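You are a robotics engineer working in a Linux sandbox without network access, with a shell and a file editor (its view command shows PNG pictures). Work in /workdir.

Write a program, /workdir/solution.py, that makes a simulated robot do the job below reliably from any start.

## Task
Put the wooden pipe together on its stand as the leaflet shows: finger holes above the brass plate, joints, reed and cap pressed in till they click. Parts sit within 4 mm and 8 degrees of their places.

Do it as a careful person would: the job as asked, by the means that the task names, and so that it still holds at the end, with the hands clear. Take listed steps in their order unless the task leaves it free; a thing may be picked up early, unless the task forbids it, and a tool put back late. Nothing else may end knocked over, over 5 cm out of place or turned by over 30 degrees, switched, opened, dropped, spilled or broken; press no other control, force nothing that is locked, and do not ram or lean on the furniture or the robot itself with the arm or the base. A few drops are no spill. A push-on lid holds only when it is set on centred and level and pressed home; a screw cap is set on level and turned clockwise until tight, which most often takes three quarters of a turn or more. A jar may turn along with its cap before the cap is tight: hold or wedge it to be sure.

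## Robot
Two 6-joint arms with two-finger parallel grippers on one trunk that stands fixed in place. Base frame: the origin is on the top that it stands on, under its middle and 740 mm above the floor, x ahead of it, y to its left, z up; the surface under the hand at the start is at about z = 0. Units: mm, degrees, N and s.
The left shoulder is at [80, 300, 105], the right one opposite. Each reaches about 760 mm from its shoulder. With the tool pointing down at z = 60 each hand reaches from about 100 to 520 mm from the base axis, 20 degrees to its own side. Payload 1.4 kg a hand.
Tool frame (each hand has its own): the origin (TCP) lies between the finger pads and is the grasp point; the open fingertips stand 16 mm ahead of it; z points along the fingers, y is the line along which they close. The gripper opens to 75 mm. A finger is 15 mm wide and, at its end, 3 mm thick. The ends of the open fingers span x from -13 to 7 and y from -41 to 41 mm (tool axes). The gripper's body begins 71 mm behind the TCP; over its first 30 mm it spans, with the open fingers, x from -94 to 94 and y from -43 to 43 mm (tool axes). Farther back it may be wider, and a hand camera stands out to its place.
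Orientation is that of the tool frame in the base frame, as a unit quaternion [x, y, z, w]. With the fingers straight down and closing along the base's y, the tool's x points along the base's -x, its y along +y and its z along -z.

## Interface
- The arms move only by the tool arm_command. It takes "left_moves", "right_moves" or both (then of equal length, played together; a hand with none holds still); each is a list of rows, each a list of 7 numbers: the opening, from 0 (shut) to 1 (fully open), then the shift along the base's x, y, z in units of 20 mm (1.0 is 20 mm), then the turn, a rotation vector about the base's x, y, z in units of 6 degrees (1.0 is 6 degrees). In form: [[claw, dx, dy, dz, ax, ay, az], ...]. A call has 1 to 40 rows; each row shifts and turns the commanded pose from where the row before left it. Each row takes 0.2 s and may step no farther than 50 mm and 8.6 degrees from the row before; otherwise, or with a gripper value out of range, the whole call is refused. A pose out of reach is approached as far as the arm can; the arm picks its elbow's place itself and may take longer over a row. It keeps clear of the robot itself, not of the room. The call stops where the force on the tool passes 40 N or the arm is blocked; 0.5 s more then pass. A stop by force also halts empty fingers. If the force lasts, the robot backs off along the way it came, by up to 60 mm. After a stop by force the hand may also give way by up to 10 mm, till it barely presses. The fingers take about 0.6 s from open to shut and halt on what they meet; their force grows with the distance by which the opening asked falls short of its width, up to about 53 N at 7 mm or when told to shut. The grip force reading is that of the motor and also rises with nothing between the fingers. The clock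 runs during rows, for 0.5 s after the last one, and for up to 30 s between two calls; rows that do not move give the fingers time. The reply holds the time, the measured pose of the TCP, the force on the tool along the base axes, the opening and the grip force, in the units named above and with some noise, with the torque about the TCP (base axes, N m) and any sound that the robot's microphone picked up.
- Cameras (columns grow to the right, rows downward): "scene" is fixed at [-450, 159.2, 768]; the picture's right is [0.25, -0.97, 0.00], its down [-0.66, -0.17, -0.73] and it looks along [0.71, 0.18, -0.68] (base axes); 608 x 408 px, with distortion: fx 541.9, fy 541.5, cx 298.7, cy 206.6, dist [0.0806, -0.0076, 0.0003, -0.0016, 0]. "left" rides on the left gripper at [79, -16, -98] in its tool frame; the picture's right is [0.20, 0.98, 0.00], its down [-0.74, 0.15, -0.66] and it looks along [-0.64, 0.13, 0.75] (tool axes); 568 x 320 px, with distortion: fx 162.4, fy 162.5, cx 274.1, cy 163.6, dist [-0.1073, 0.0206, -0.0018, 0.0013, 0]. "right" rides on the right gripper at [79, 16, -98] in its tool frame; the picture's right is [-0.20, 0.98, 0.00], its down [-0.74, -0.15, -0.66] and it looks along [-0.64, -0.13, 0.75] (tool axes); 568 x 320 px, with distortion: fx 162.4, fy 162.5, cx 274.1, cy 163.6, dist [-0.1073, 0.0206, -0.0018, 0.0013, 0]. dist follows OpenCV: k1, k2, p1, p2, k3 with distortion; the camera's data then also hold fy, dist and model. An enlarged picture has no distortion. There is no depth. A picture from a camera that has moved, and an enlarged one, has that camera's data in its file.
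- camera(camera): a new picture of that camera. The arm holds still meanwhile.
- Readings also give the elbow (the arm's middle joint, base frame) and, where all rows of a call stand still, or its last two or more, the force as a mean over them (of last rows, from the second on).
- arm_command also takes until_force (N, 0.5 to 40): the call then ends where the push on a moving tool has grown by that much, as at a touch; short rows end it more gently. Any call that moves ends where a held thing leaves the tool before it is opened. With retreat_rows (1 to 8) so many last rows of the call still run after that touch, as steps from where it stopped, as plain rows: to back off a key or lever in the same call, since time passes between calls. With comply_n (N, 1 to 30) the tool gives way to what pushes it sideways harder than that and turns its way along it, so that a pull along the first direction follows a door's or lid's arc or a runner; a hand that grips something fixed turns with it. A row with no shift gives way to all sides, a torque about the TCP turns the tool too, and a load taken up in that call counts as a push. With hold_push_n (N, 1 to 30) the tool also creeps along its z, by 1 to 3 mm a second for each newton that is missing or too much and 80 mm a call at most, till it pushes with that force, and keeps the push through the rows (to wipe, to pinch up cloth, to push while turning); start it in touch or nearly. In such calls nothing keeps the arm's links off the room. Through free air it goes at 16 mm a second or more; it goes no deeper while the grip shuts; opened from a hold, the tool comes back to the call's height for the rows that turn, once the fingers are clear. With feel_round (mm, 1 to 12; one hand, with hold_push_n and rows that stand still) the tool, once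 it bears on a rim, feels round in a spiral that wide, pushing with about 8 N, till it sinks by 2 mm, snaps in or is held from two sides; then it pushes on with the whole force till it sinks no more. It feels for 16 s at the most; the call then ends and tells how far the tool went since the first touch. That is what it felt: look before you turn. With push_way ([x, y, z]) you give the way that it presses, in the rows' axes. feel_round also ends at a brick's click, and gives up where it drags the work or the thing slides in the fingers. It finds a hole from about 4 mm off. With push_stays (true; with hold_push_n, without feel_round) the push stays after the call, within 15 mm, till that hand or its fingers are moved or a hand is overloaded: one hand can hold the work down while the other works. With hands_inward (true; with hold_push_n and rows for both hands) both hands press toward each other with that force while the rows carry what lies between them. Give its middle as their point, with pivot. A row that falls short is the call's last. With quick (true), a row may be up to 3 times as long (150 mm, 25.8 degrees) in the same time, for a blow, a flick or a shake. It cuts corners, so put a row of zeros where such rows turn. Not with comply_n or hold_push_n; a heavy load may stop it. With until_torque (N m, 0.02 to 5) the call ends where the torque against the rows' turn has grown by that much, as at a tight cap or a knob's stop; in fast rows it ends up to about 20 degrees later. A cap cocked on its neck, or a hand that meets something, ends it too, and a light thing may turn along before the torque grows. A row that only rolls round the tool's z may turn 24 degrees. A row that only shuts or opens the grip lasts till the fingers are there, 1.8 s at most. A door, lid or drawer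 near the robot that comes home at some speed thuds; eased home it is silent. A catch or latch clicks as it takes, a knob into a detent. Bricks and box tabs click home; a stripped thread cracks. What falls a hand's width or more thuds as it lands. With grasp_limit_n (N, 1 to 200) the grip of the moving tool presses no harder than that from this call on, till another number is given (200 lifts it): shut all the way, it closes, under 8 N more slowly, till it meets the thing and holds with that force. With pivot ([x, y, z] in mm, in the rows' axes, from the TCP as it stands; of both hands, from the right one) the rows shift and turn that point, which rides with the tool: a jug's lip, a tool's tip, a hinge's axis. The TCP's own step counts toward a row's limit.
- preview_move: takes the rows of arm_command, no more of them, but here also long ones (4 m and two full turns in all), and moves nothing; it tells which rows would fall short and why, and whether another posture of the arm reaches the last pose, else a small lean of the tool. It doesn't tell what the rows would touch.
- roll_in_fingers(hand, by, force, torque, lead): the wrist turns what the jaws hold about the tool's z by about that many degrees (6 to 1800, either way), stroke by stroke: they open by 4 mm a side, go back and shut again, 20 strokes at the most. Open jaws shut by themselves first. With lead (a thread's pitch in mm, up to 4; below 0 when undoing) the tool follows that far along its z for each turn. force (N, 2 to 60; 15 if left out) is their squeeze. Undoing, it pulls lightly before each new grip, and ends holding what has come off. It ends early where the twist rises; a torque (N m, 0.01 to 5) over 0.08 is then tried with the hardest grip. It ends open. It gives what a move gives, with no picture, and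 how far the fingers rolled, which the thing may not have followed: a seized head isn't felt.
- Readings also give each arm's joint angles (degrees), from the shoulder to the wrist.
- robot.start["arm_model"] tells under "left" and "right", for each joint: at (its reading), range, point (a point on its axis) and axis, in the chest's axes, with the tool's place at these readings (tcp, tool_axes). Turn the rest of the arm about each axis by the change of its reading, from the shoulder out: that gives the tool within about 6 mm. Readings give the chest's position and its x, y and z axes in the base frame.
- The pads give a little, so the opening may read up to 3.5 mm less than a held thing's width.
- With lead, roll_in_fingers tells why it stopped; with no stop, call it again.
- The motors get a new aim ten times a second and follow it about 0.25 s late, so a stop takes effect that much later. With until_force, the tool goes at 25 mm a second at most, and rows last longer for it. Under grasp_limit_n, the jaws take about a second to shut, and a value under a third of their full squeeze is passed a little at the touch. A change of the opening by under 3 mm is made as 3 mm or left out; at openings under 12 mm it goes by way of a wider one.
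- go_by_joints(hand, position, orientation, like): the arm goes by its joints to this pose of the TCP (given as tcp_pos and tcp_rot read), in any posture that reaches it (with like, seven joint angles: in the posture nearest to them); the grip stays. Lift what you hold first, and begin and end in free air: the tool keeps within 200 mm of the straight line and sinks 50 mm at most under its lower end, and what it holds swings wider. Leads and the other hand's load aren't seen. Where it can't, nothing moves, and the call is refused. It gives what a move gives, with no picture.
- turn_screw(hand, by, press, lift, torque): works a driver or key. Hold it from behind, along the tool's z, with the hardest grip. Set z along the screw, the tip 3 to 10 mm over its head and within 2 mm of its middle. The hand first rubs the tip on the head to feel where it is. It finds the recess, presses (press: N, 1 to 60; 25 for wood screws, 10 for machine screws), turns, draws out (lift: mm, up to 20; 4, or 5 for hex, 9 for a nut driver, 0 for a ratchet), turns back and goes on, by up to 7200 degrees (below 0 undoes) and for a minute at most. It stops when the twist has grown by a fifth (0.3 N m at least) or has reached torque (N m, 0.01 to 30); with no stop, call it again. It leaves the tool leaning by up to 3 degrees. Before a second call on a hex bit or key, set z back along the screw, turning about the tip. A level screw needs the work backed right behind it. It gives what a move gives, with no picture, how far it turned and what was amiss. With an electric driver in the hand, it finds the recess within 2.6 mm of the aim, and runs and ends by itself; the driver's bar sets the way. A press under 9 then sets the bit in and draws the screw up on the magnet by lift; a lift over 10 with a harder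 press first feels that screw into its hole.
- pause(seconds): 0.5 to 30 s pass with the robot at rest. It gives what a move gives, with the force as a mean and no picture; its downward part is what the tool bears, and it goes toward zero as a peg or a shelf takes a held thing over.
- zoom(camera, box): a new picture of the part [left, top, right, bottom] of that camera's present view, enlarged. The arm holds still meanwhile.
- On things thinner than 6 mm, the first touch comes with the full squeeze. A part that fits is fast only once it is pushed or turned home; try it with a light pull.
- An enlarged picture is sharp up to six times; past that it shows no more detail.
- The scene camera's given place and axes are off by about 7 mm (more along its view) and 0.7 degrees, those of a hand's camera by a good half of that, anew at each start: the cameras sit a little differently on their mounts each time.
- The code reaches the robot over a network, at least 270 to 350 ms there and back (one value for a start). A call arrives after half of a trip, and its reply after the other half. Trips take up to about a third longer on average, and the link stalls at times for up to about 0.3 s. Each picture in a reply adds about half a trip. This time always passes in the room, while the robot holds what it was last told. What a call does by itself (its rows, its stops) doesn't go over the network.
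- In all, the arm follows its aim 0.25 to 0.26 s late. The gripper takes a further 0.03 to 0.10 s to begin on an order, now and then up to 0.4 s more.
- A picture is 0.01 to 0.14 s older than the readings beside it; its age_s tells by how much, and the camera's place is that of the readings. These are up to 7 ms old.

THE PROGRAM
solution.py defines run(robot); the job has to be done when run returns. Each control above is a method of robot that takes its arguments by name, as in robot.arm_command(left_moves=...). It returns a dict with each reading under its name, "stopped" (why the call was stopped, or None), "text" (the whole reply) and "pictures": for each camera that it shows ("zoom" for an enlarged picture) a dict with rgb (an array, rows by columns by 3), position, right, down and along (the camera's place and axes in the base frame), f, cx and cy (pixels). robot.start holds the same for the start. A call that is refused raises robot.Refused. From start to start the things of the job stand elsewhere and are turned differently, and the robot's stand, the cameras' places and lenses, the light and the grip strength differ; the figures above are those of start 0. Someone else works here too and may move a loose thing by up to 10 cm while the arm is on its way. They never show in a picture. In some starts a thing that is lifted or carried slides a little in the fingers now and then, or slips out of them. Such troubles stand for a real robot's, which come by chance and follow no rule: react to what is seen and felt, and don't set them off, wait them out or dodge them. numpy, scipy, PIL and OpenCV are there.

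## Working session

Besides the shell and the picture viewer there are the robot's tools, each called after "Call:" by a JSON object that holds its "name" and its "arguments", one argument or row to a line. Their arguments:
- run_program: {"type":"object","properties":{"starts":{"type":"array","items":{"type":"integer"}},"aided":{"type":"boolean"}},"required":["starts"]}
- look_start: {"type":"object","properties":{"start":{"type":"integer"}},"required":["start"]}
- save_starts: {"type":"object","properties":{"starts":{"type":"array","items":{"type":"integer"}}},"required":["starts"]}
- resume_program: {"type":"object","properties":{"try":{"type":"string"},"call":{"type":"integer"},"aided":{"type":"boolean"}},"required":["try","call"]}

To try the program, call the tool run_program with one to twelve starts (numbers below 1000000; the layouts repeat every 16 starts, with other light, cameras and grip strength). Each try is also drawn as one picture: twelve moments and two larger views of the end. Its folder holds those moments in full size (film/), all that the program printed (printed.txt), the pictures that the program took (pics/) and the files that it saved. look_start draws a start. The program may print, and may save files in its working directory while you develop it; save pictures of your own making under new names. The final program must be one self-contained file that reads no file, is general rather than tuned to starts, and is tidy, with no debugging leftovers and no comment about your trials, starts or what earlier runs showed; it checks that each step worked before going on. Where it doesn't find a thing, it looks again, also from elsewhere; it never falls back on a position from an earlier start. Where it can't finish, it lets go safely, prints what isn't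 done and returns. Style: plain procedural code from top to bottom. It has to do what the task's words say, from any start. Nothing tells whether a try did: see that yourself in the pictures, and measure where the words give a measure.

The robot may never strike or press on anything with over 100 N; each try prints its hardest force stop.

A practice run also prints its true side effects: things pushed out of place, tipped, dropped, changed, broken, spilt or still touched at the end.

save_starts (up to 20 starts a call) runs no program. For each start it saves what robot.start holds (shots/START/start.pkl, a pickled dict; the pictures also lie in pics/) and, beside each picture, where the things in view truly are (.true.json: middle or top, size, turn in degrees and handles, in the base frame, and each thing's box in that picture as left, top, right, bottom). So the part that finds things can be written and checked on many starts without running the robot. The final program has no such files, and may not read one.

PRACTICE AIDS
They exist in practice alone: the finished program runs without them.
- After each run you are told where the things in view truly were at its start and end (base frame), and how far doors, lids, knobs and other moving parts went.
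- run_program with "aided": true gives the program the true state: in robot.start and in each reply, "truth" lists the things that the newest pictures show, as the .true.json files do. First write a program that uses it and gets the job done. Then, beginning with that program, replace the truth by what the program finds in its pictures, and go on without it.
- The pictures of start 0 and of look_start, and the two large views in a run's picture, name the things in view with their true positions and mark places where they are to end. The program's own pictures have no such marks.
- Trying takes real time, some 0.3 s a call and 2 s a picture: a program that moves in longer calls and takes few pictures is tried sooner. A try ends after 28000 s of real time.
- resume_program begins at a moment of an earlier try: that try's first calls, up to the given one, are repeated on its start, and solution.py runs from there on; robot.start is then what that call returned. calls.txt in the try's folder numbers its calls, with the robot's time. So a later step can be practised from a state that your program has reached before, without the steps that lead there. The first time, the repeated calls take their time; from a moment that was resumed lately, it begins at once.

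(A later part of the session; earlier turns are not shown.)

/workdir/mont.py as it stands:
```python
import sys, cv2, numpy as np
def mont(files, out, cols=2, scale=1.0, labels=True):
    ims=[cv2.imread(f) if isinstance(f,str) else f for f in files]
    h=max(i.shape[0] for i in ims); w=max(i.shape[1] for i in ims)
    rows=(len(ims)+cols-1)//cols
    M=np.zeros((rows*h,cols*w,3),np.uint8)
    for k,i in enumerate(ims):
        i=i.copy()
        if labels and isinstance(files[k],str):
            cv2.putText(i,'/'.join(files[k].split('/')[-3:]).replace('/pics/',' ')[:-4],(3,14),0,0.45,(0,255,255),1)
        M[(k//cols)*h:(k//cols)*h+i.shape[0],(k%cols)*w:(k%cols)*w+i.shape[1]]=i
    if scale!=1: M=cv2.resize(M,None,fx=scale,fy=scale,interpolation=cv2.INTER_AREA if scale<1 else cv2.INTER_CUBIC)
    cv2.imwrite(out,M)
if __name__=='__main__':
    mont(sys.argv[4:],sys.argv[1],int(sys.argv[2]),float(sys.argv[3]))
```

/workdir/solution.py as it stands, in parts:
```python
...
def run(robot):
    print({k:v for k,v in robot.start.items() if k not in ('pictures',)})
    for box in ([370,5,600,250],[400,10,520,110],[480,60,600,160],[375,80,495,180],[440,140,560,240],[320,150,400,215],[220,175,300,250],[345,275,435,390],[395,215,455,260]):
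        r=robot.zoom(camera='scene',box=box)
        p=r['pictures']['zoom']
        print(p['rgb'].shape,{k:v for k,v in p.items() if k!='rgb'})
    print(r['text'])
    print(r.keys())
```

View /workdir/tmp/a.png

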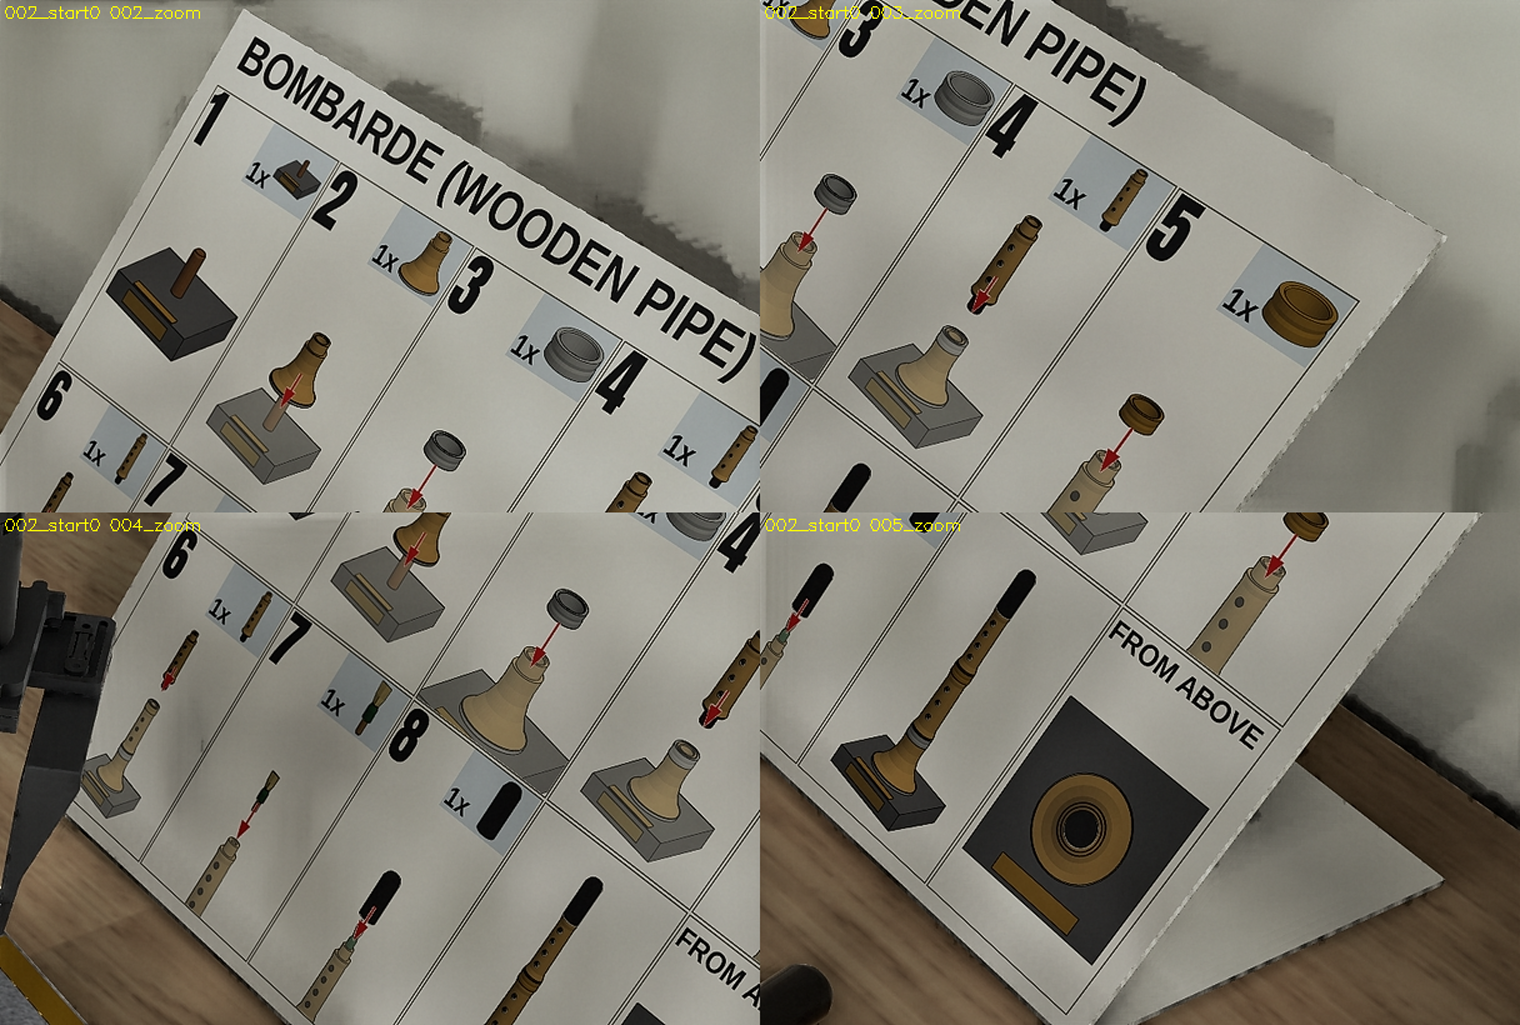

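View /workdir/tmp/b.png

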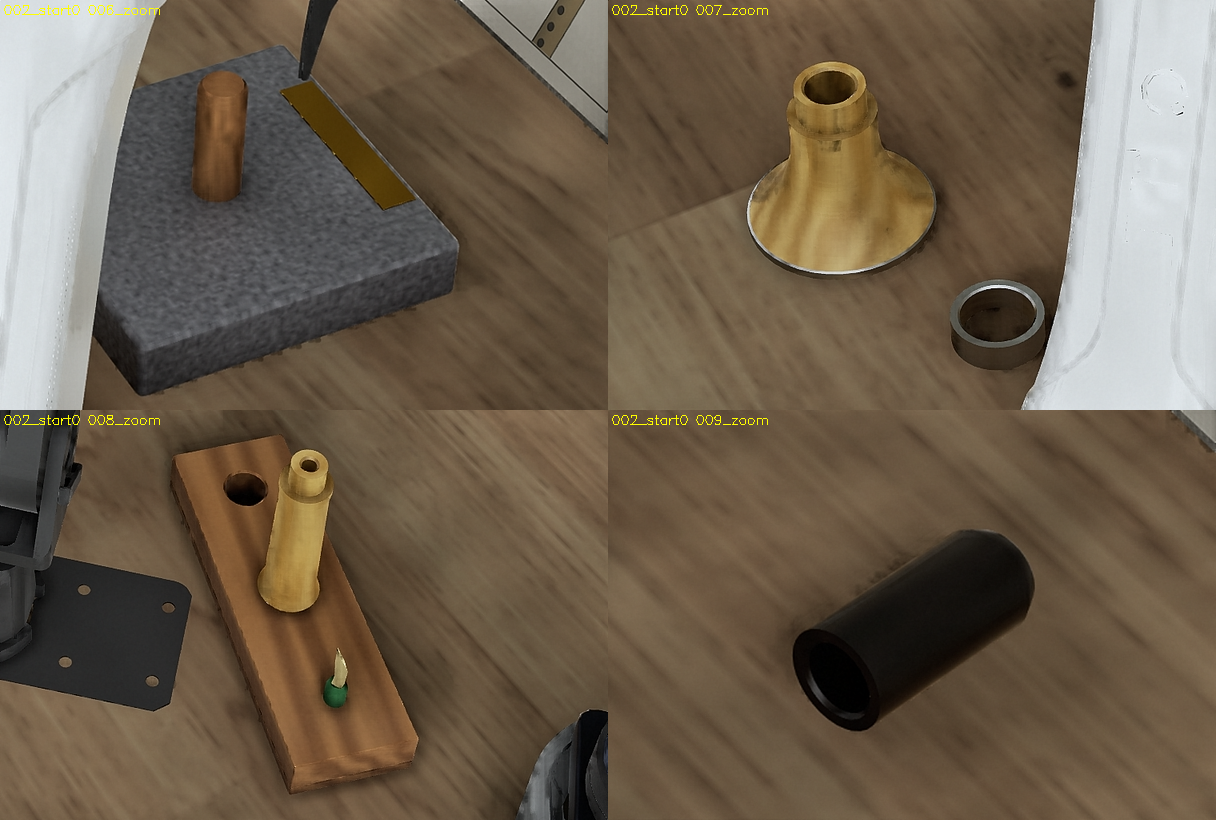

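```bash
cd /workdir; python3 - <<'EOF'
import pickle, json, glob
from mont import mont
import cv2
ims=[]
for s in range(16):
    d=pickle.load(open(f'shots/{s}/start.pkl','rb'))
    im=d['pictures']['scene']['rgb'][...,::-1].copy()
    cv2.putText(im,str(s),(5,25),0,0.8,(0,255,255),2)
    ims.append(im)
    T={}
    for f in glob.glob(f'shots/{s}/pics/*.true.json'):
        for t in json.load(open(f))['things']: T[t['name']]=t
    p=d['pictures']['scene']
    print(s,'L',d['left_tcp_pos'],'R',d['right_tcp_pos'],'cam',p['position'],p['along'],p['f'],p['rgb'].shape, d['chest position'], d['left_joint angles'])
    for n in sorted(T):
        t=T[n]; print('     ',n,t['centre'],t['size'],t['yaw'],t['tilt'])
mont(ims[:6],'tmp/a.png',3);mont(ims[6:12],'tmp/b.png',3);mont(ims[12:],'tmp/c.png',2)
EOF
```

```text
0 L [399.7, 297.7, 118.5] R [299.7, -242.7, 130.8] cam [-450.   159.2  768. ] [ 0.71    0.1826 -0.6801] 541.9 (408, 608, 3) [0.2, 0.0, 104.9] [0.3, 24.7, 0.0, 75.8, 79.1, 89.8, 0.4]
      cane reed [37.0, 131.0, 33.0] [12.0, 10.0, 43.0] -152.0 0
      joint rack [88.0, 158.0, 12.0] [170.0, 56.0, 24.0] -152.0 0
      leaflet [549.0, 69.0, 133.0] [420.0, 193.0, 265.0] -137.0 0
      narrow ferrule [210.0, 272.0, 6.0] [29.0, 29.0, 12.0] 60.0 0
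      pipe bell [302.0, 468.0, 32.0] [70.0, 70.0, 64.0] -152.0 0
      pipe stand [430.0, 289.0, 34.0] [120.0, 120.0, 68.0] 40.0 0
      reed cap [310.0, 110.0, 12.0] [24.0, 24.0, 53.0] -37.0 90
      slim pipe joint [88.0, 158.0, 61.0] [26.0, 26.0, 107.0] 173.0 0
      thick pipe joint [327.0, 345.0, 15.0] [31.0, 31.0, 107.0] -47.0 91
      wide ferrule [255.0, 394.0, 6.0] [34.0, 34.0, 12.0] -4.0 0
1 L [158.9, 539.6, 132.4] R [299.1, -242.5, 131.0] cam [ 704.5 1336.9  889.9] [-0.3352 -0.7474 -0.5736] 541.9 (408, 608, 3) [-0.1, 0.0, 104.9] [-59.0, 1.2, 0.0, 101.8, 76.7, 90.4, -58.8]
      joint rack [138.0, 113.0, 12.0] [170.0, 56.0, 24.0] -112.0 0
      leaflet [524.0, 63.0, 133.0] [420.0, 193.0, 265.0] -138.0 0
      narrow ferrule [145.0, 347.0, 6.0] [29.0, 29.0, 12.0] -37.0 0
      pipe bell [368.0, 230.0, 32.0] [70.0, 70.0, 64.0] -168.0 0
      pipe stand [402.0, 575.0, 34.0] [120.0, 120.0, 68.0] 90.0 0
      reed cap [237.0, 293.0, 12.0] [24.0, 24.0, 53.0] -134.0 90
      slim pipe joint [138.0, 113.0, 61.0] [26.0, 26.0, 107.0] -147.0 0
      thick pipe joint [236.0, 436.0, 15.0] [31.0, 31.0, 107.0] 35.0 91
      wide ferrule [572.0, 417.0, 6.0] [34.0, 34.0, 12.0] 179.0 0
2 L [158.5, 540.2, 131.0] R [301.1, -241.8, 130.3] cam [-871.7   87.4 1438.8] [ 0.6749  0.0938 -0.732 ] 541.9 (408, 608, 3) [-0.0, -0.1, 104.9] [-59.0, 1.2, 0.0, 102.1, 76.3, 90.5, -58.8]
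      joint rack [135.0, 110.0, 12.0] [170.0, 56.0, 24.0] -144.0 0
      leaflet [453.0, 61.0, 133.0] [420.0, 193.0, 265.0] -124.0 0
      narrow ferrule [312.0, 202.0, 6.0] [29.0, 29.0, 12.0] -99.0 0
      pipe bell [550.0, 459.0, 32.0] [70.0, 70.0, 64.0] -20.0 0
      pipe stand [388.0, 554.0, 34.0] [120.0, 120.0, 68.0] 116.0 0
      reed cap [223.0, 392.0, 12.0] [24.0, 24.0, 53.0] -126.0 90
      slim pipe joint [135.0, 110.0, 61.0] [26.0, 26.0, 107.0] -179.0 0
      thick pipe joint [290.0, 420.0, 15.0] [31.0, 31.0, 107.0] -110.0 91
      wide ferrule [571.0, 596.0, 6.0] [34.0, 34.0, 12.0] -138.0 0
3 L [301.1, 241.6, 131.1] R [158.6, -539.7, 131.2] cam [ 503.5 -993.1  768.9] [-0.2628  0.6483 -0.7146] 512.6 (408, 608, 3) [-0.1, -0.1, 104.9] [11.4, 3.8, 0.0, 99.3, 76.6, 89.7, 11.2]
      cane reed [506.0, -414.0, 33.0] [12.0, 10.0, 43.0] -8.0 0
      joint rack [448.0, -406.0, 12.0] [170.0, 56.0, 24.0] -8.0 0
      leaflet [415.0, -14.0, 133.0] [420.0, 193.0, 265.0] -34.0 0
      narrow ferrule [71.0, 48.0, 6.0] [29.0, 29.0, 12.0] -19.0 0
      pipe bell [317.0, -223.0, 32.0] [70.0, 70.0, 64.0] 18.0 0
      pipe stand [228.0, -342.0, 34.0] [120.0, 120.0, 68.0] 116.0 0
      reed cap [204.0, -181.0, 12.0] [24.0, 24.0, 53.0] 30.0 90
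      slim pipe joint [448.0, -406.0, 61.0] [26.0, 26.0, 107.0] -43.0 0
      thick pipe joint [372.0, -577.0, 15.0] [31.0, 31.0, 107.0] -137.0 91
      wide ferrule [65.0, -137.0, 6.0] [34.0, 34.0, 12.0] -154.0 0
4 L [158.2, 539.5, 130.9] R [300.2, -241.7, 130.4] cam [481.5 923.  886.3] [-0.2378 -0.5635 -0.7912] 484.2 (408, 608, 3) [0.1, 0.0, 104.9] [-59.0, 1.2, 0.0, 102.1, 76.5, 90.4, -59.0]
      cane reed [147.0, 144.0, 33.0] [12.0, 10.0, 43.0] -99.0 0
      joint rack [156.0, 201.0, 12.0] [170.0, 56.0, 24.0] -99.0 0
      leaflet [540.0, 73.0, 133.0] [420.0, 193.0, 265.0] -125.0 0
      narrow ferrule [391.0, 466.0, 6.0] [29.0, 29.0, 12.0] 112.0 0
      pipe bell [394.0, 618.0, 32.0] [70.0, 70.0, 64.0] -116.0 0
      pipe stand [260.0, 452.0, 34.0] [120.0, 120.0, 68.0] -48.0 0
      reed cap [423.0, 351.0, 12.0] [24.0, 24.0, 53.0] 85.0 90
      slim pipe joint [156.0, 201.0, 61.0] [26.0, 26.0, 107.0] -134.0 0
      thick pipe joint [302.0, 248.0, 15.0] [31.0, 31.0, 107.0] 131.0 91
      wide ferrule [495.0, 403.0, 6.0] [34.0, 34.0, 12.0] 13.0 0
5 L [299.6, 242.3, 139.3] R [158.3, -538.8, 130.9] cam [-311.4  207.2  755.8] [ 0.616  -0.4536 -0.644 ] 461.3 (408, 608, 3) [0.1, -0.0, 105.0] [11.4, 3.9, 0.0, 97.4, 78.8, 89.9, 11.3]
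      cane reed [569.0, -533.0, 33.0] [12.0, 10.0, 43.0] -42.0 0
      joint rack [526.0, -494.0, 12.0] [170.0, 56.0, 24.0] -42.0 0
      leaflet [499.0, -82.0, 133.0] [420.0, 193.0, 265.0] -61.0 0
      narrow ferrule [260.0, -251.0, 6.0] [29.0, 29.0, 12.0] 77.0 0
      pipe bell [367.0, -245.0, 32.0] [70.0, 70.0, 64.0] -37.0 0
      pipe stand [222.0, -395.0, 34.0] [120.0, 120.0, 68.0] 1.0 0
      reed cap [415.0, -319.0, 12.0] [24.0, 24.0, 53.0] 160.0 90
      slim pipe joint [526.0, -494.0, 61.0] [26.0, 26.0, 107.0] -77.0 0
      thick pipe joint [463.0, -549.0, 15.0] [31.0, 31.0, 107.0] 77.0 91
      wide ferrule [16.0, -134.0, 6.0] [34.0, 34.0, 12.0] 84.0 0
6 L [300.1, 241.8, 131.5] R [158.6, -539.5, 131.5] cam [ 390.8 -833.3  881.1] [-0.1348  0.5405 -0.8304] 457.3 (408, 608, 3) [0.2, -0.1, 104.9] [11.4, 3.8, 0.0, 99.2, 77.0, 89.7, 11.2]
      cane reed [420.0, -534.0, 33.0] [12.0, 10.0, 43.0] -38.0 0
      joint rack [375.0, -498.0, 12.0] [170.0, 56.0, 24.0] -38.0 0
      leaflet [542.0, -70.0, 133.0] [420.0, 193.0, 265.0] -47.0 0
      narrow ferrule [140.0, -397.0, 6.0] [29.0, 29.0, 12.0] -71.0 0
      pipe bell [354.0, -213.0, 32.0] [70.0, 70.0, 64.0] 79.0 0
      pipe stand [494.0, -307.0, 34.0] [120.0, 120.0, 68.0] 127.0 0
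      reed cap [254.0, -294.0, 12.0] [24.0, 24.0, 53.0] 126.0 90
      slim pipe joint [375.0, -498.0, 61.0] [26.0, 26.0, 107.0] -73.0 0
      thick pipe joint [290.0, -64.0, 15.0] [31.0, 31.0, 107.0] 61.0 91
      wide ferrule [138.0, -196.0, 6.0] [34.0, 34.0, 12.0] -155.0 0
7 L [300.1, 242.0, 131.9] R [158.5, -540.0, 131.5] cam [  512.5 -1000.7   856.5] [-0.2969  0.6241 -0.7227] 506.1 (408, 608, 3) [0.1, -0.0, 104.9] [11.5, 3.9, 0.0, 99.1, 77.1, 89.8, 11.3]
      cane reed [521.0, -543.0, 33.0] [12.0, 10.0, 43.0] -58.0 0
      joint rack [490.0, -494.0, 12.0] [170.0, 56.0, 24.0] -58.0 0
      leaflet [515.0, -68.0, 133.0] [420.0, 193.0, 265.0] -46.0 0
      narrow ferrule [341.0, -525.0, 6.0] [29.0, 29.0, 12.0] -126.0 0
      pipe bell [287.0, -377.0, 32.0] [70.0, 70.0, 64.0] -31.0 0
      pipe stand [344.0, -194.0, 34.0] [120.0, 120.0, 68.0] 119.0 0
      reed cap [218.0, -261.0, 12.0] [24.0, 24.0, 53.0] -92.0 90
      slim pipe joint [490.0, -494.0, 61.0] [26.0, 26.0, 107.0] -93.0 0
      thick pipe joint [189.0, -473.0, 15.0] [31.0, 31.0, 107.0] 93.0 91
      wide ferrule [134.0, -80.0, 6.0] [34.0, 34.0, 12.0] -75.0 0
8 L [300.9, 241.6, 137.5] R [158.6, -539.1, 128.5] cam [ 425.9 -941.2  768.8] [-0.1684  0.6555 -0.7362] 501.3 (408, 608, 3) [0.2, 0.0, 105.1] [11.5, 3.8, 0.0, 97.8, 78.1, 89.8, 11.3]
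      cane reed [422.0, -493.0, 33.0] [12.0, 10.0, 43.0] -43.0 0
      joint rack [379.0, -453.0, 12.0] [170.0, 56.0, 24.0] -43.0 0
      leaflet [560.0, -63.0, 133.0] [420.0, 193.0, 265.0] -44.0 0
      narrow ferrule [355.0, -99.0, 6.0] [29.0, 29.0, 12.0] -47.0 0
      pipe bell [201.0, -113.0, 32.0] [70.0, 70.0, 64.0] -172.0 0
      pipe stand [299.0, -243.0, 34.0] [120.0, 120.0, 68.0] 28.0 0
      reed cap [313.0, -575.0, 12.0] [24.0, 24.0, 53.0] 156.0 90
      slim pipe joint [379.0, -453.0, 61.0] [26.0, 26.0, 107.0] -78.0 0
      thick pipe joint [197.0, -354.0, 15.0] [31.0, 31.0, 107.0] 101.0 91
      wide ferrule [148.0, -184.0, 6.0] [34.0, 34.0, 12.0] 116.0 0
9 L [300.3, 241.8, 131.0] R [159.1, -539.4, 130.9] cam [  393.6 -1028.   1262.9] [-0.1091  0.4808 -0.87  ] 541.9 (408, 608, 3) [-0.0, -0.1, 105.0] [11.4, 3.8, 0.0, 99.3, 76.8, 89.7, 11.2]
      cane reed [511.0, -438.0, 33.0] [12.0, 10.0, 43.0] -75.0 0
      joint rack [496.0, -382.0, 12.0] [170.0, 56.0, 24.0] -75.0 0
      leaflet [500.0, -123.0, 133.0] [420.0, 193.0, 265.0] -47.0 0
      narrow ferrule [76.0, -82.0, 6.0] [29.0, 29.0, 12.0] -136.0 0
      pipe bell [202.0, -112.0, 32.0] [70.0, 70.0, 64.0] -83.0 0
      pipe stand [277.0, -254.0, 34.0] [120.0, 120.0, 68.0] 155.0 0
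      slim pipe joint [496.0, -382.0, 61.0] [26.0, 26.0, 107.0] -110.0 0
      thick pipe joint [336.0, -591.0, 15.0] [31.0, 31.0, 107.0] -140.0 91
      wide ferrule [137.0, -226.0, 6.0] [34.0, 34.0, 12.0] 33.0 0
10 L [298.3, 241.9, 136.1] R [158.3, -539.0, 130.8] cam [ 445.6 -901.8  979.1] [-0.1594  0.4839 -0.8605] 403.8 (408, 608, 3) [0.1, 0.0, 105.0] [11.6, 3.7, 0.0, 98.3, 78.2, 89.8, 11.3]
      cane reed [543.0, -491.0, 33.0] [12.0, 10.0, 43.0] -37.0 0
      joint rack [497.0, -456.0, 12.0] [170.0, 56.0, 24.0] -37.0 0
      leaflet [534.0, -92.0, 133.0] [420.0, 193.0, 265.0] -47.0 0
      narrow ferrule [208.0, -341.0, 6.0] [29.0, 29.0, 12.0] -37.0 0
      pipe bell [217.0, -183.0, 32.0] [70.0, 70.0, 64.0] -12.0 0
      pipe stand [416.0, -286.0, 34.0] [120.0, 120.0, 68.0] 42.0 0
      reed cap [362.0, -466.0, 12.0] [24.0, 24.0, 53.0] -137.0 90
      slim pipe joint [497.0, -456.0, 61.0] [26.0, 26.0, 107.0] -72.0 0
      thick pipe joint [465.0, -659.0, 15.0] [31.0, 31.0, 107.0] -20.0 91
      wide ferrule [86.0, -117.0, 6.0] [34.0, 34.0, 12.0] 56.0 0
11 L [300.1, 241.7, 130.9] R [158.4, -539.7, 131.1] cam [-348.6  143.   727.7] [ 0.713  -0.3151 -0.6264] 538.7 (408, 608, 3) [0.0, -0.1, 105.0] [11.5, 3.8, 0.0, 99.3, 76.8, 89.8, 11.3]
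      joint rack [448.0, -529.0, 12.0] [170.0, 56.0, 24.0] -52.0 0
      leaflet [449.0, -70.0, 133.0] [420.0, 193.0, 265.0] -60.0 0
      narrow ferrule [188.0, -312.0, 6.0] [29.0, 29.0, 12.0] 113.0 0
      pipe bell [260.0, -458.0, 32.0] [70.0, 70.0, 64.0] -112.0 0
      pipe stand [312.0, -284.0, 34.0] [120.0, 120.0, 68.0] -49.0 0
      reed cap [349.0, -546.0, 12.0] [24.0, 24.0, 53.0] 132.0 90
      slim pipe joint [448.0, -529.0, 61.0] [26.0, 26.0, 107.0] -87.0 0
      thick pipe joint [606.0, -427.0, 15.0] [31.0, 31.0, 107.0] 114.0 91
      wide ferrule [155.0, -102.0, 6.0] [34.0, 34.0, 12.0] -134.0 0
12 L [158.3, 539.1, 131.4] R [298.8, -242.1, 130.8] cam [767.2 977.6 654.6] [-0.5222 -0.6498 -0.5523] 512.5 (408, 608, 3) [0.1, -0.2, 104.9] [-59.0, 1.2, 0.0, 102.0, 76.7, 90.4, -58.9]
      cane reed [186.0, 33.0, 33.0] [12.0, 10.0, 43.0] -105.0 0
      joint rack [202.0, 89.0, 12.0] [170.0, 56.0, 24.0] -105.0 0
      narrow ferrule [218.0, 439.0, 6.0] [29.0, 29.0, 12.0] -131.0 0
      pipe bell [543.0, 454.0, 32.0] [70.0, 70.0, 64.0] -10.0 0
      pipe stand [302.0, 512.0, 34.0] [120.0, 120.0, 68.0] 35.0 0
      reed cap [64.0, 138.0, 12.0] [24.0, 24.0, 53.0] -115.0 90
      slim pipe joint [202.0, 89.0, 61.0] [26.0, 26.0, 107.0] -140.0 0
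      thick pipe joint [331.0, 294.0, 15.0] [31.0, 31.0, 107.0] 117.0 91
      wide ferrule [211.0, 362.0, 6.0] [34.0, 34.0, 12.0] -91.0 0
13 L [300.6, 241.8, 131.5] R [158.6, -539.7, 131.0] cam [  400.8 -1512.9  1367.3] [-0.0681  0.6753 -0.7344] 541.9 (408, 608, 3) [-0.1, -0.1, 105.0] [11.5, 3.9, 0.0, 99.2, 76.9, 89.8, 11.2]
      cane reed [564.0, -560.0, 33.0] [12.0, 10.0, 43.0] -55.0 0
      joint rack [531.0, -512.0, 12.0] [170.0, 56.0, 24.0] -55.0 0
      leaflet [470.0, -91.0, 133.0] [420.0, 193.0, 265.0] -54.0 0
      narrow ferrule [132.0, -419.0, 6.0] [29.0, 29.0, 12.0] 96.0 0
      pipe bell [148.0, -59.0, 32.0] [70.0, 70.0, 64.0] 134.0 0
      pipe stand [239.0, -344.0, 34.0] [120.0, 120.0, 68.0] -33.0 0
      reed cap [386.0, -612.0, 12.0] [24.0, 24.0, 53.0] 38.0 90
      slim pipe joint [531.0, -512.0, 61.0] [26.0, 26.0, 107.0] -90.0 0
      thick pipe joint [395.0, -313.0, 15.0] [31.0, 31.0, 107.0] -12.0 91
      wide ferrule [172.0, -143.0, 6.0] [34.0, 34.0, 12.0] 162.0 0
14 L [299.1, 242.6, 148.2] R [399.0, -297.9, 130.9] cam [-463.5  -93.4  808.1] [ 0.7049 -0.165  -0.6899] 446.2 (408, 608, 3) [-0.0, 0.0, 105.1] [11.4, 4.0, 0.0, 95.2, 81.0, 89.9, 11.3]
      cane reed [295.0, -537.0, 33.0] [12.0, 10.0, 43.0] -61.0 0
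      joint rack [266.0, -487.0, 12.0] [170.0, 56.0, 24.0] -61.0 0
      leaflet [476.0, -16.0, 133.0] [420.0, 193.0, 265.0] -46.0 0
      narrow ferrule [141.0, -241.0, 6.0] [29.0, 29.0, 12.0] 40.0 0
      pipe bell [94.0, -68.0, 32.0] [70.0, 70.0, 64.0] -125.0 0
      pipe stand [277.0, -123.0, 34.0] [120.0, 120.0, 68.0] 94.0 0
      reed cap [194.0, -222.0, 12.0] [24.0, 24.0, 53.0] 139.0 90
      slim pipe joint [266.0, -487.0, 61.0] [26.0, 26.0, 107.0] -96.0 0
      thick pipe joint [371.0, -267.0, 15.0] [31.0, 31.0, 107.0] 102.0 91
      wide ferrule [251.0, -316.0, 6.0] [34.0, 34.0, 12.0] -153.0 0
15 L [298.3, 242.6, 146.7] R [158.6, -539.8, 131.6] cam [ 625.1 -853.6  914.1] [-0.323   0.4696 -0.8217] 486.6 (408, 608, 3) [-0.1, -0.1, 105.0] [11.5, 3.9, 0.0, 95.7, 80.8, 89.9, 11.3]
      cane reed [522.0, -500.0, 33.0] [12.0, 10.0, 43.0] -64.0 0
      joint rack [497.0, -447.0, 12.0] [170.0, 56.0, 24.0] -64.0 0
      narrow ferrule [163.0, -245.0, 6.0] [29.0, 29.0, 12.0] -36.0 0
      pipe bell [273.0, -69.0, 32.0] [70.0, 70.0, 64.0] -86.0 0
      pipe stand [380.0, -294.0, 34.0] [120.0, 120.0, 68.0] 4.0 0
      reed cap [289.0, -491.0, 12.0] [24.0, 24.0, 53.0] 64.0 90
      slim pipe joint [497.0, -447.0, 61.0] [26.0, 26.0, 107.0] -99.0 0
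      thick pipe joint [402.0, -611.0, 15.0] [31.0, 31.0, 107.0] 13.0 91
      wide ferrule [191.0, -181.0, 6.0] [34.0, 34.0, 12.0] -36.0 0
```

View /workdir/tmp/a.png

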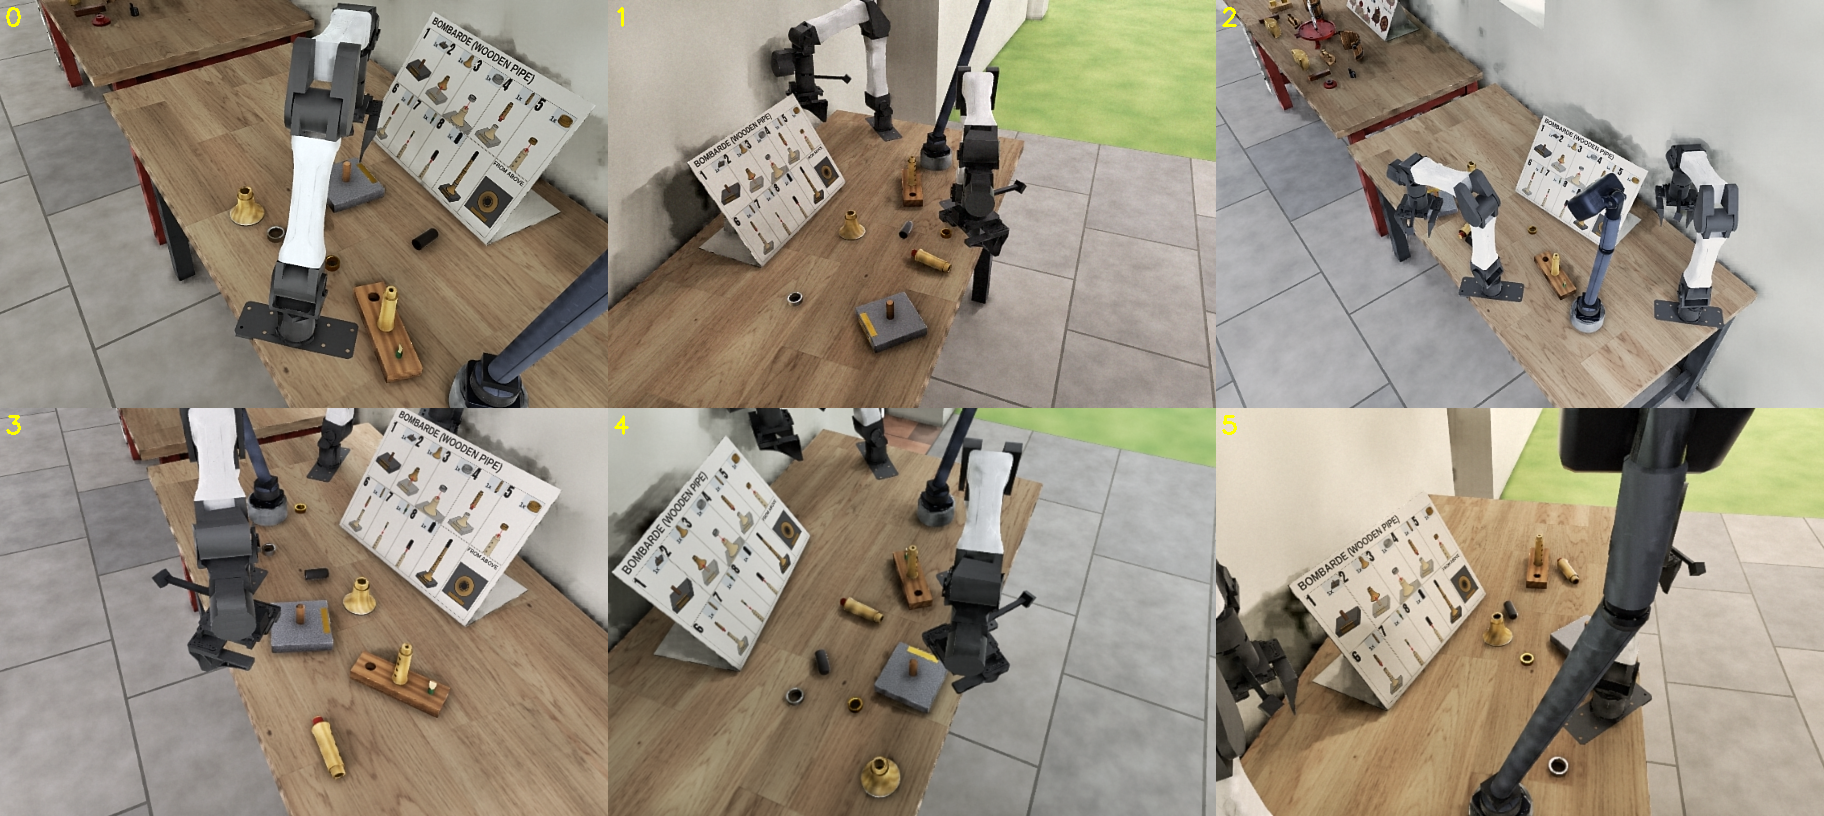

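View /workdir/tmp/b.png

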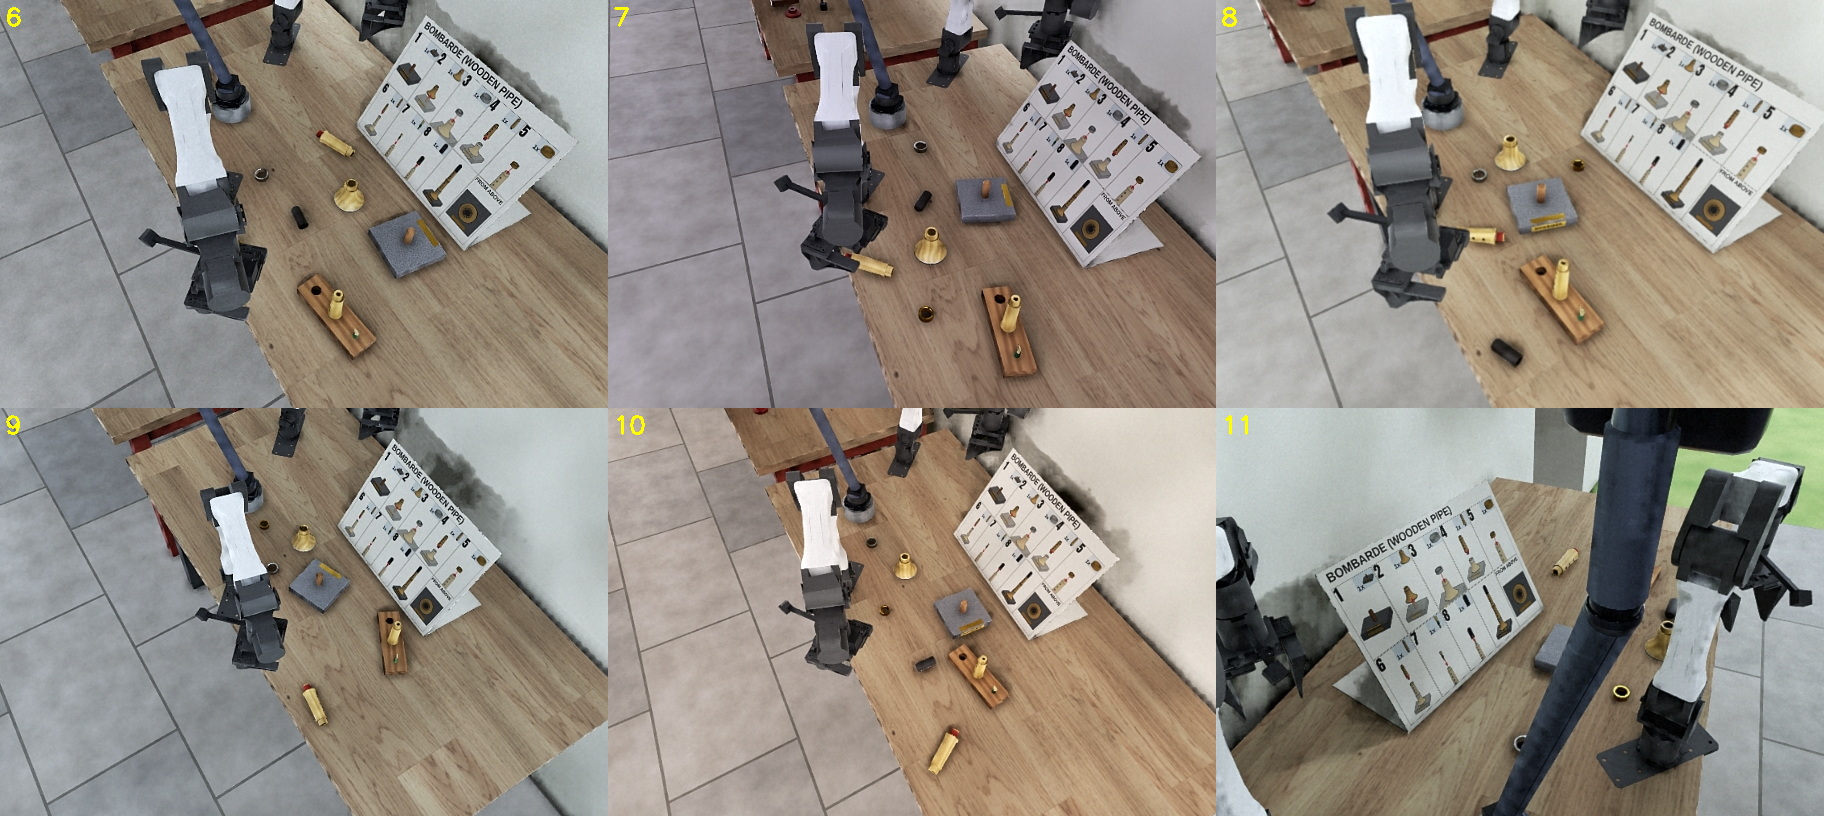

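View /workdir/tmp/c.png

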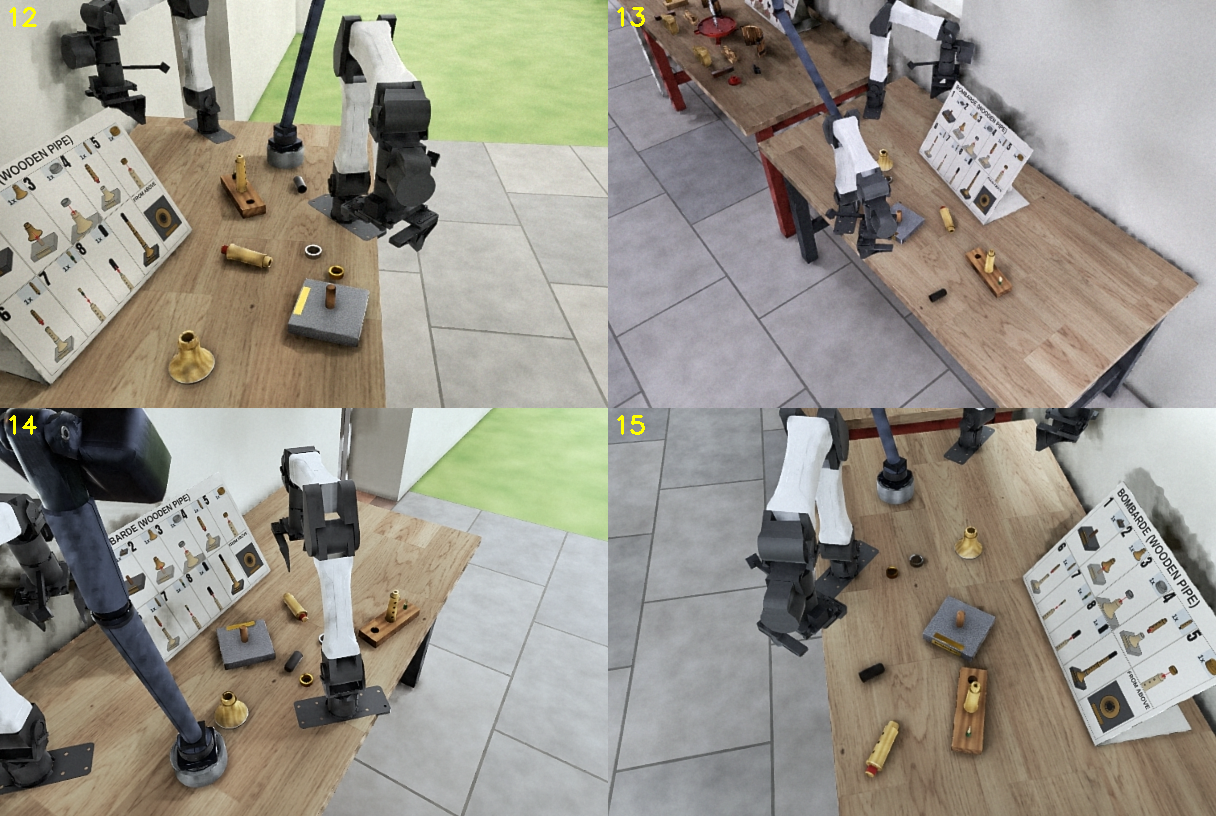

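```bash
cd /workdir; cat > solution.py <<'EOF'
import numpy as np, time
def show(r,tag):
    print(tag,'t',r.get('t'),r.get('left_tcp_pos'),r.get('left_tcp_rot'),'F',r.get('left_ft_force'),r.get('left_joint angles'),r['stopped'],list(r.get('pictures',{}).keys()),'real %.1f'%(time.time()-T0))
def run(robot):
    global T0
    T0=time.time()
    r=robot.arm_command(left_moves=[[1,0,0,0,0,0,0]]); show(r,'zero'); print(r['text']); print(r.keys())
    r=robot.arm_command(left_moves=[[1,0,0,0,0,0,0]]); show(r,'zero')
    r=robot.arm_command(left_moves=[[1,0,0,1,0,0,0]]*2); show(r,'up40')
    r=robot.pause(seconds=1); show(r,'pause'); print(r['text'])
    r=robot.arm_command(left_moves=[[1,0,0,0,0,0,0]]); show(r,'zero')
    for k in range(6):
        r=robot.arm_command(left_moves=[[1,-0.05,0,0,0,0,0]]); show(r,'x-1')
    for k in range(6):
        r=robot.arm_command(left_moves=[[1,0,0.05,0,0,0,0]]); show(r,'y+1')
    r=robot.preview_move(left_moves=[[1,0,0,2,0,0,0]]*4); print(r)
    r=robot.preview_move(left_moves=[[1,0,0,0,0,0,0]]); print(r)
    r=robot.go_by_joints(hand='left',position=[300,300,160],orientation=[0,1,0,0]); show(r,'gbj'); print(r['text'])
    r=robot.go_by_joints(hand='left',position=[301,300,160],orientation=[0,1,0,0]); show(r,'gbj')
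    r=robot.go_by_joints(hand='left',position=[305,300,160],orientation=[0,1,0,0]); show(r,'gbj')
    r=robot.camera(camera='left'); show(r,'cam'); print(r['text']); print({k:v for k,v in r['pictures']['left'].items() if k!='rgb'})
    r=robot.zoom(camera='left',box=[230,120,330,180]); show(r,'zoom'); print(r['text']); print({k:v for k,v in r['pictures']['zoom'].items() if k!='rgb'},r['pictures']['zoom']['rgb'].shape)
    r=robot.zoom(camera='left',box=[200,60,360,280]); show(r,'zoom'); print(r['text']); print({k:v for k,v in r['pictures']['zoom'].items() if k!='rgb'},r['pictures']['zoom']['rgb'].shape)
    r=robot.zoom(camera='left',box=[0,0,160,100]); show(r,'zoom'); print(r['text']); print({k:v for k,v in r['pictures']['zoom'].items() if k!='rgb'},r['pictures']['zoom']['rgb'].shape)
    r=robot.zoom(camera='left',box=[0,0,568,320]); show(r,'zoom'); print(r['text']); print({k:v for k,v in r['pictures']['zoom'].items() if k!='rgb'},r['pictures']['zoom']['rgb'].shape)
    print([x for x in dir(robot) if not x.startswith('_')])
EOF
```

```text
(no output)
```

Call:
{"name": "run_program", "arguments": {
  "starts": [0]
}}

```text
start 0: the program ran to its end; ended at 26 s after 27 calls; force stops 0; side effects: none; picture: runs/003_start0/film.png
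truly, at the start (base frame, mm): pipe stand middle [430.0, 289.0, 34.0], turned 40.0 degrees; pipe bell middle [302.0, 468.0, 32.0], turned -152.0 degrees; wide ferrule middle [255.0, 394.0, 6.0], turned -4.0 degrees; narrow ferrule middle [210.0, 272.0, 6.0], turned 60.0 degrees; thick pipe joint middle [327.0, 345.0, 15.0], turned -47.0 degrees; slim pipe joint middle [88.0, 158.0, 61.0], turned 173.0 degrees; cane reed middle [37.0, 131.0, 33.0], turned -152.0 degrees; reed cap middle [310.0, 110.0, 12.0], turned -37.0 degrees; leaflet middle [549.0, 69.0, 133.0], turned -137.0 degrees; joint rack middle [88.0, 158.0, 12.0], turned -152.0 degrees
truly, at the end (base frame, mm): pipe stand middle [430.0, 289.0, 34.0], turned 40.0 degrees; pipe bell middle [302.0, 468.0, 32.0], turned -152.0 degrees; wide ferrule middle [255.0, 394.0, 6.0], turned -4.0 degrees; narrow ferrule middle [210.0, 272.0, 6.0], turned 60.0 degrees; thick pipe joint middle [327.0, 345.0, 15.0], turned -47.0 degrees; slim pipe joint middle [88.0, 158.0, 61.0], turned 173.0 degrees; cane reed middle [37.0, 131.0, 33.0], turned -152.0 degrees; reed cap middle [310.0, 110.0, 12.0], turned -37.0 degrees; joint rack middle [88.0, 158.0, 12.0], turned -152.0 degrees; leaflet middle [549.0, 69.0, 133.0], turned -137.0 degrees
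.7, 83.4, 90.1, 0.2]
left_elbow: [92.9, 300.1, 369.0]
right_tcp_pos: [299.6, -242.7, 130.8]
right_tcp_rot: [-0.002, 1.0, 0.0, -0.002]
right_ft_force: [0.8, -1.1, 0.0]
right_moment: [0.0, -0.01, 0.03]
right_width: 74.9
right_grasp_force: 0.0
right_joint angles: [11.4, 3.8, 0.0, 99.4, 76.9, 90.0, 11.2]
right_elbow: [97.0, -293.0, 367.9]
chest position: [0.2, 0.0, 104.9]
chest axes: [[1.0, 0.0, 0.0], [0.0, 1.0, 0.0], [0.0, 0.0, 1.0]]
gbj t 22.1 [300.1, 300.0, 160.1] [-0.001, 1.0, 0.001, 0.0] F [-1.9, -0.3, -0.3] [0.0, 3.0, 0.0, 93.5, 83.5, 90.1, 0.2] None [] real 42.3
gbj t 23.2 [305.1, 299.7, 160.2] [-0.001, 1.0, 0.001, 0.001] F [-3.2, 0.7, -1.0] [0.1, 4.1, 0.0, 92.4, 83.5, 90.1, 0.2] None [] real 44.6
cam t None None None F None None None ['left'] real 46.2
taken
{'position': array([226.4, 283. , 259. ]), 'right': array([-0.2048,  0.9788,  0.002 ]), 'down': array([0.7372, 0.1529, 0.6581]), 'along': array([ 0.6439,  0.1363, -0.7529]), 'f': 162.4, 'cx': 274.1, 'cy': 163.6, 'fy': 162.5, 'dist': array([-0.1073,  0.0206, -0.0018,  0.0013,  0.    ]), 'model': 'radial', 'age_s': 0.113}
zoom t None None None F None None None ['zoom'] real 47.8
5.24 times; it has an f, cx and cy of its own
{'position': array([226.4, 283. , 259. ]), 'right': array([-0.2048,  0.9788,  0.002 ]), 'down': array([0.7371, 0.1529, 0.6582]), 'along': array([ 0.6439,  0.1363, -0.7528]), 'f': 851.4, 'cx': 252.5, 'cy': 232.0, 'age_s': 0.127} (319, 568, 3)
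zoom t None None None F None None None ['zoom'] real 49.2
1.34 times; it has an f, cx and cy of its own
{'position': array([226.4, 283. , 259. ]), 'right': array([-0.2048,  0.9788,  0.002 ]), 'down': array([0.7371, 0.1529, 0.6582]), 'along': array([ 0.644 ,  0.1363, -0.7528]), 'f': 217.6, 'cx': 275.4, 'cy': 148.4, 'age_s': 0.129} (319, 568, 3)
zoom t None None None F None None None ['zoom'] real 50.8
2.68 times; it has an f, cx and cy of its own
{'position': array([226.4, 283. , 259. ]), 'right': array([-0.2048,  0.9789,  0.002 ]), 'down': array([0.7371, 0.1529, 0.6582]), 'along': array([ 0.644 ,  0.1363, -0.7528]), 'f': 434.7, 'cx': 862.8, 'cy': 501.4, 'age_s': 0.103} (319, 568, 3)
zoom t None None None F None None None ['zoom'] real 52.6
0.89 times; it has an f, cx and cy of its own
{'position': array([226.4, 283. , 259. ]), 'right': array([-0.2048,  0.9789,  0.002 ]), 'down': array([0.7371, 0.1529, 0.6583]), 'along': array([ 0.644 ,  0.1363, -0.7527]), 'f': 144.9, 'cx': 278.7, 'cy': 162.4, 'age_s': 0.125} (319, 568, 3)
['Refused', 'start']
```

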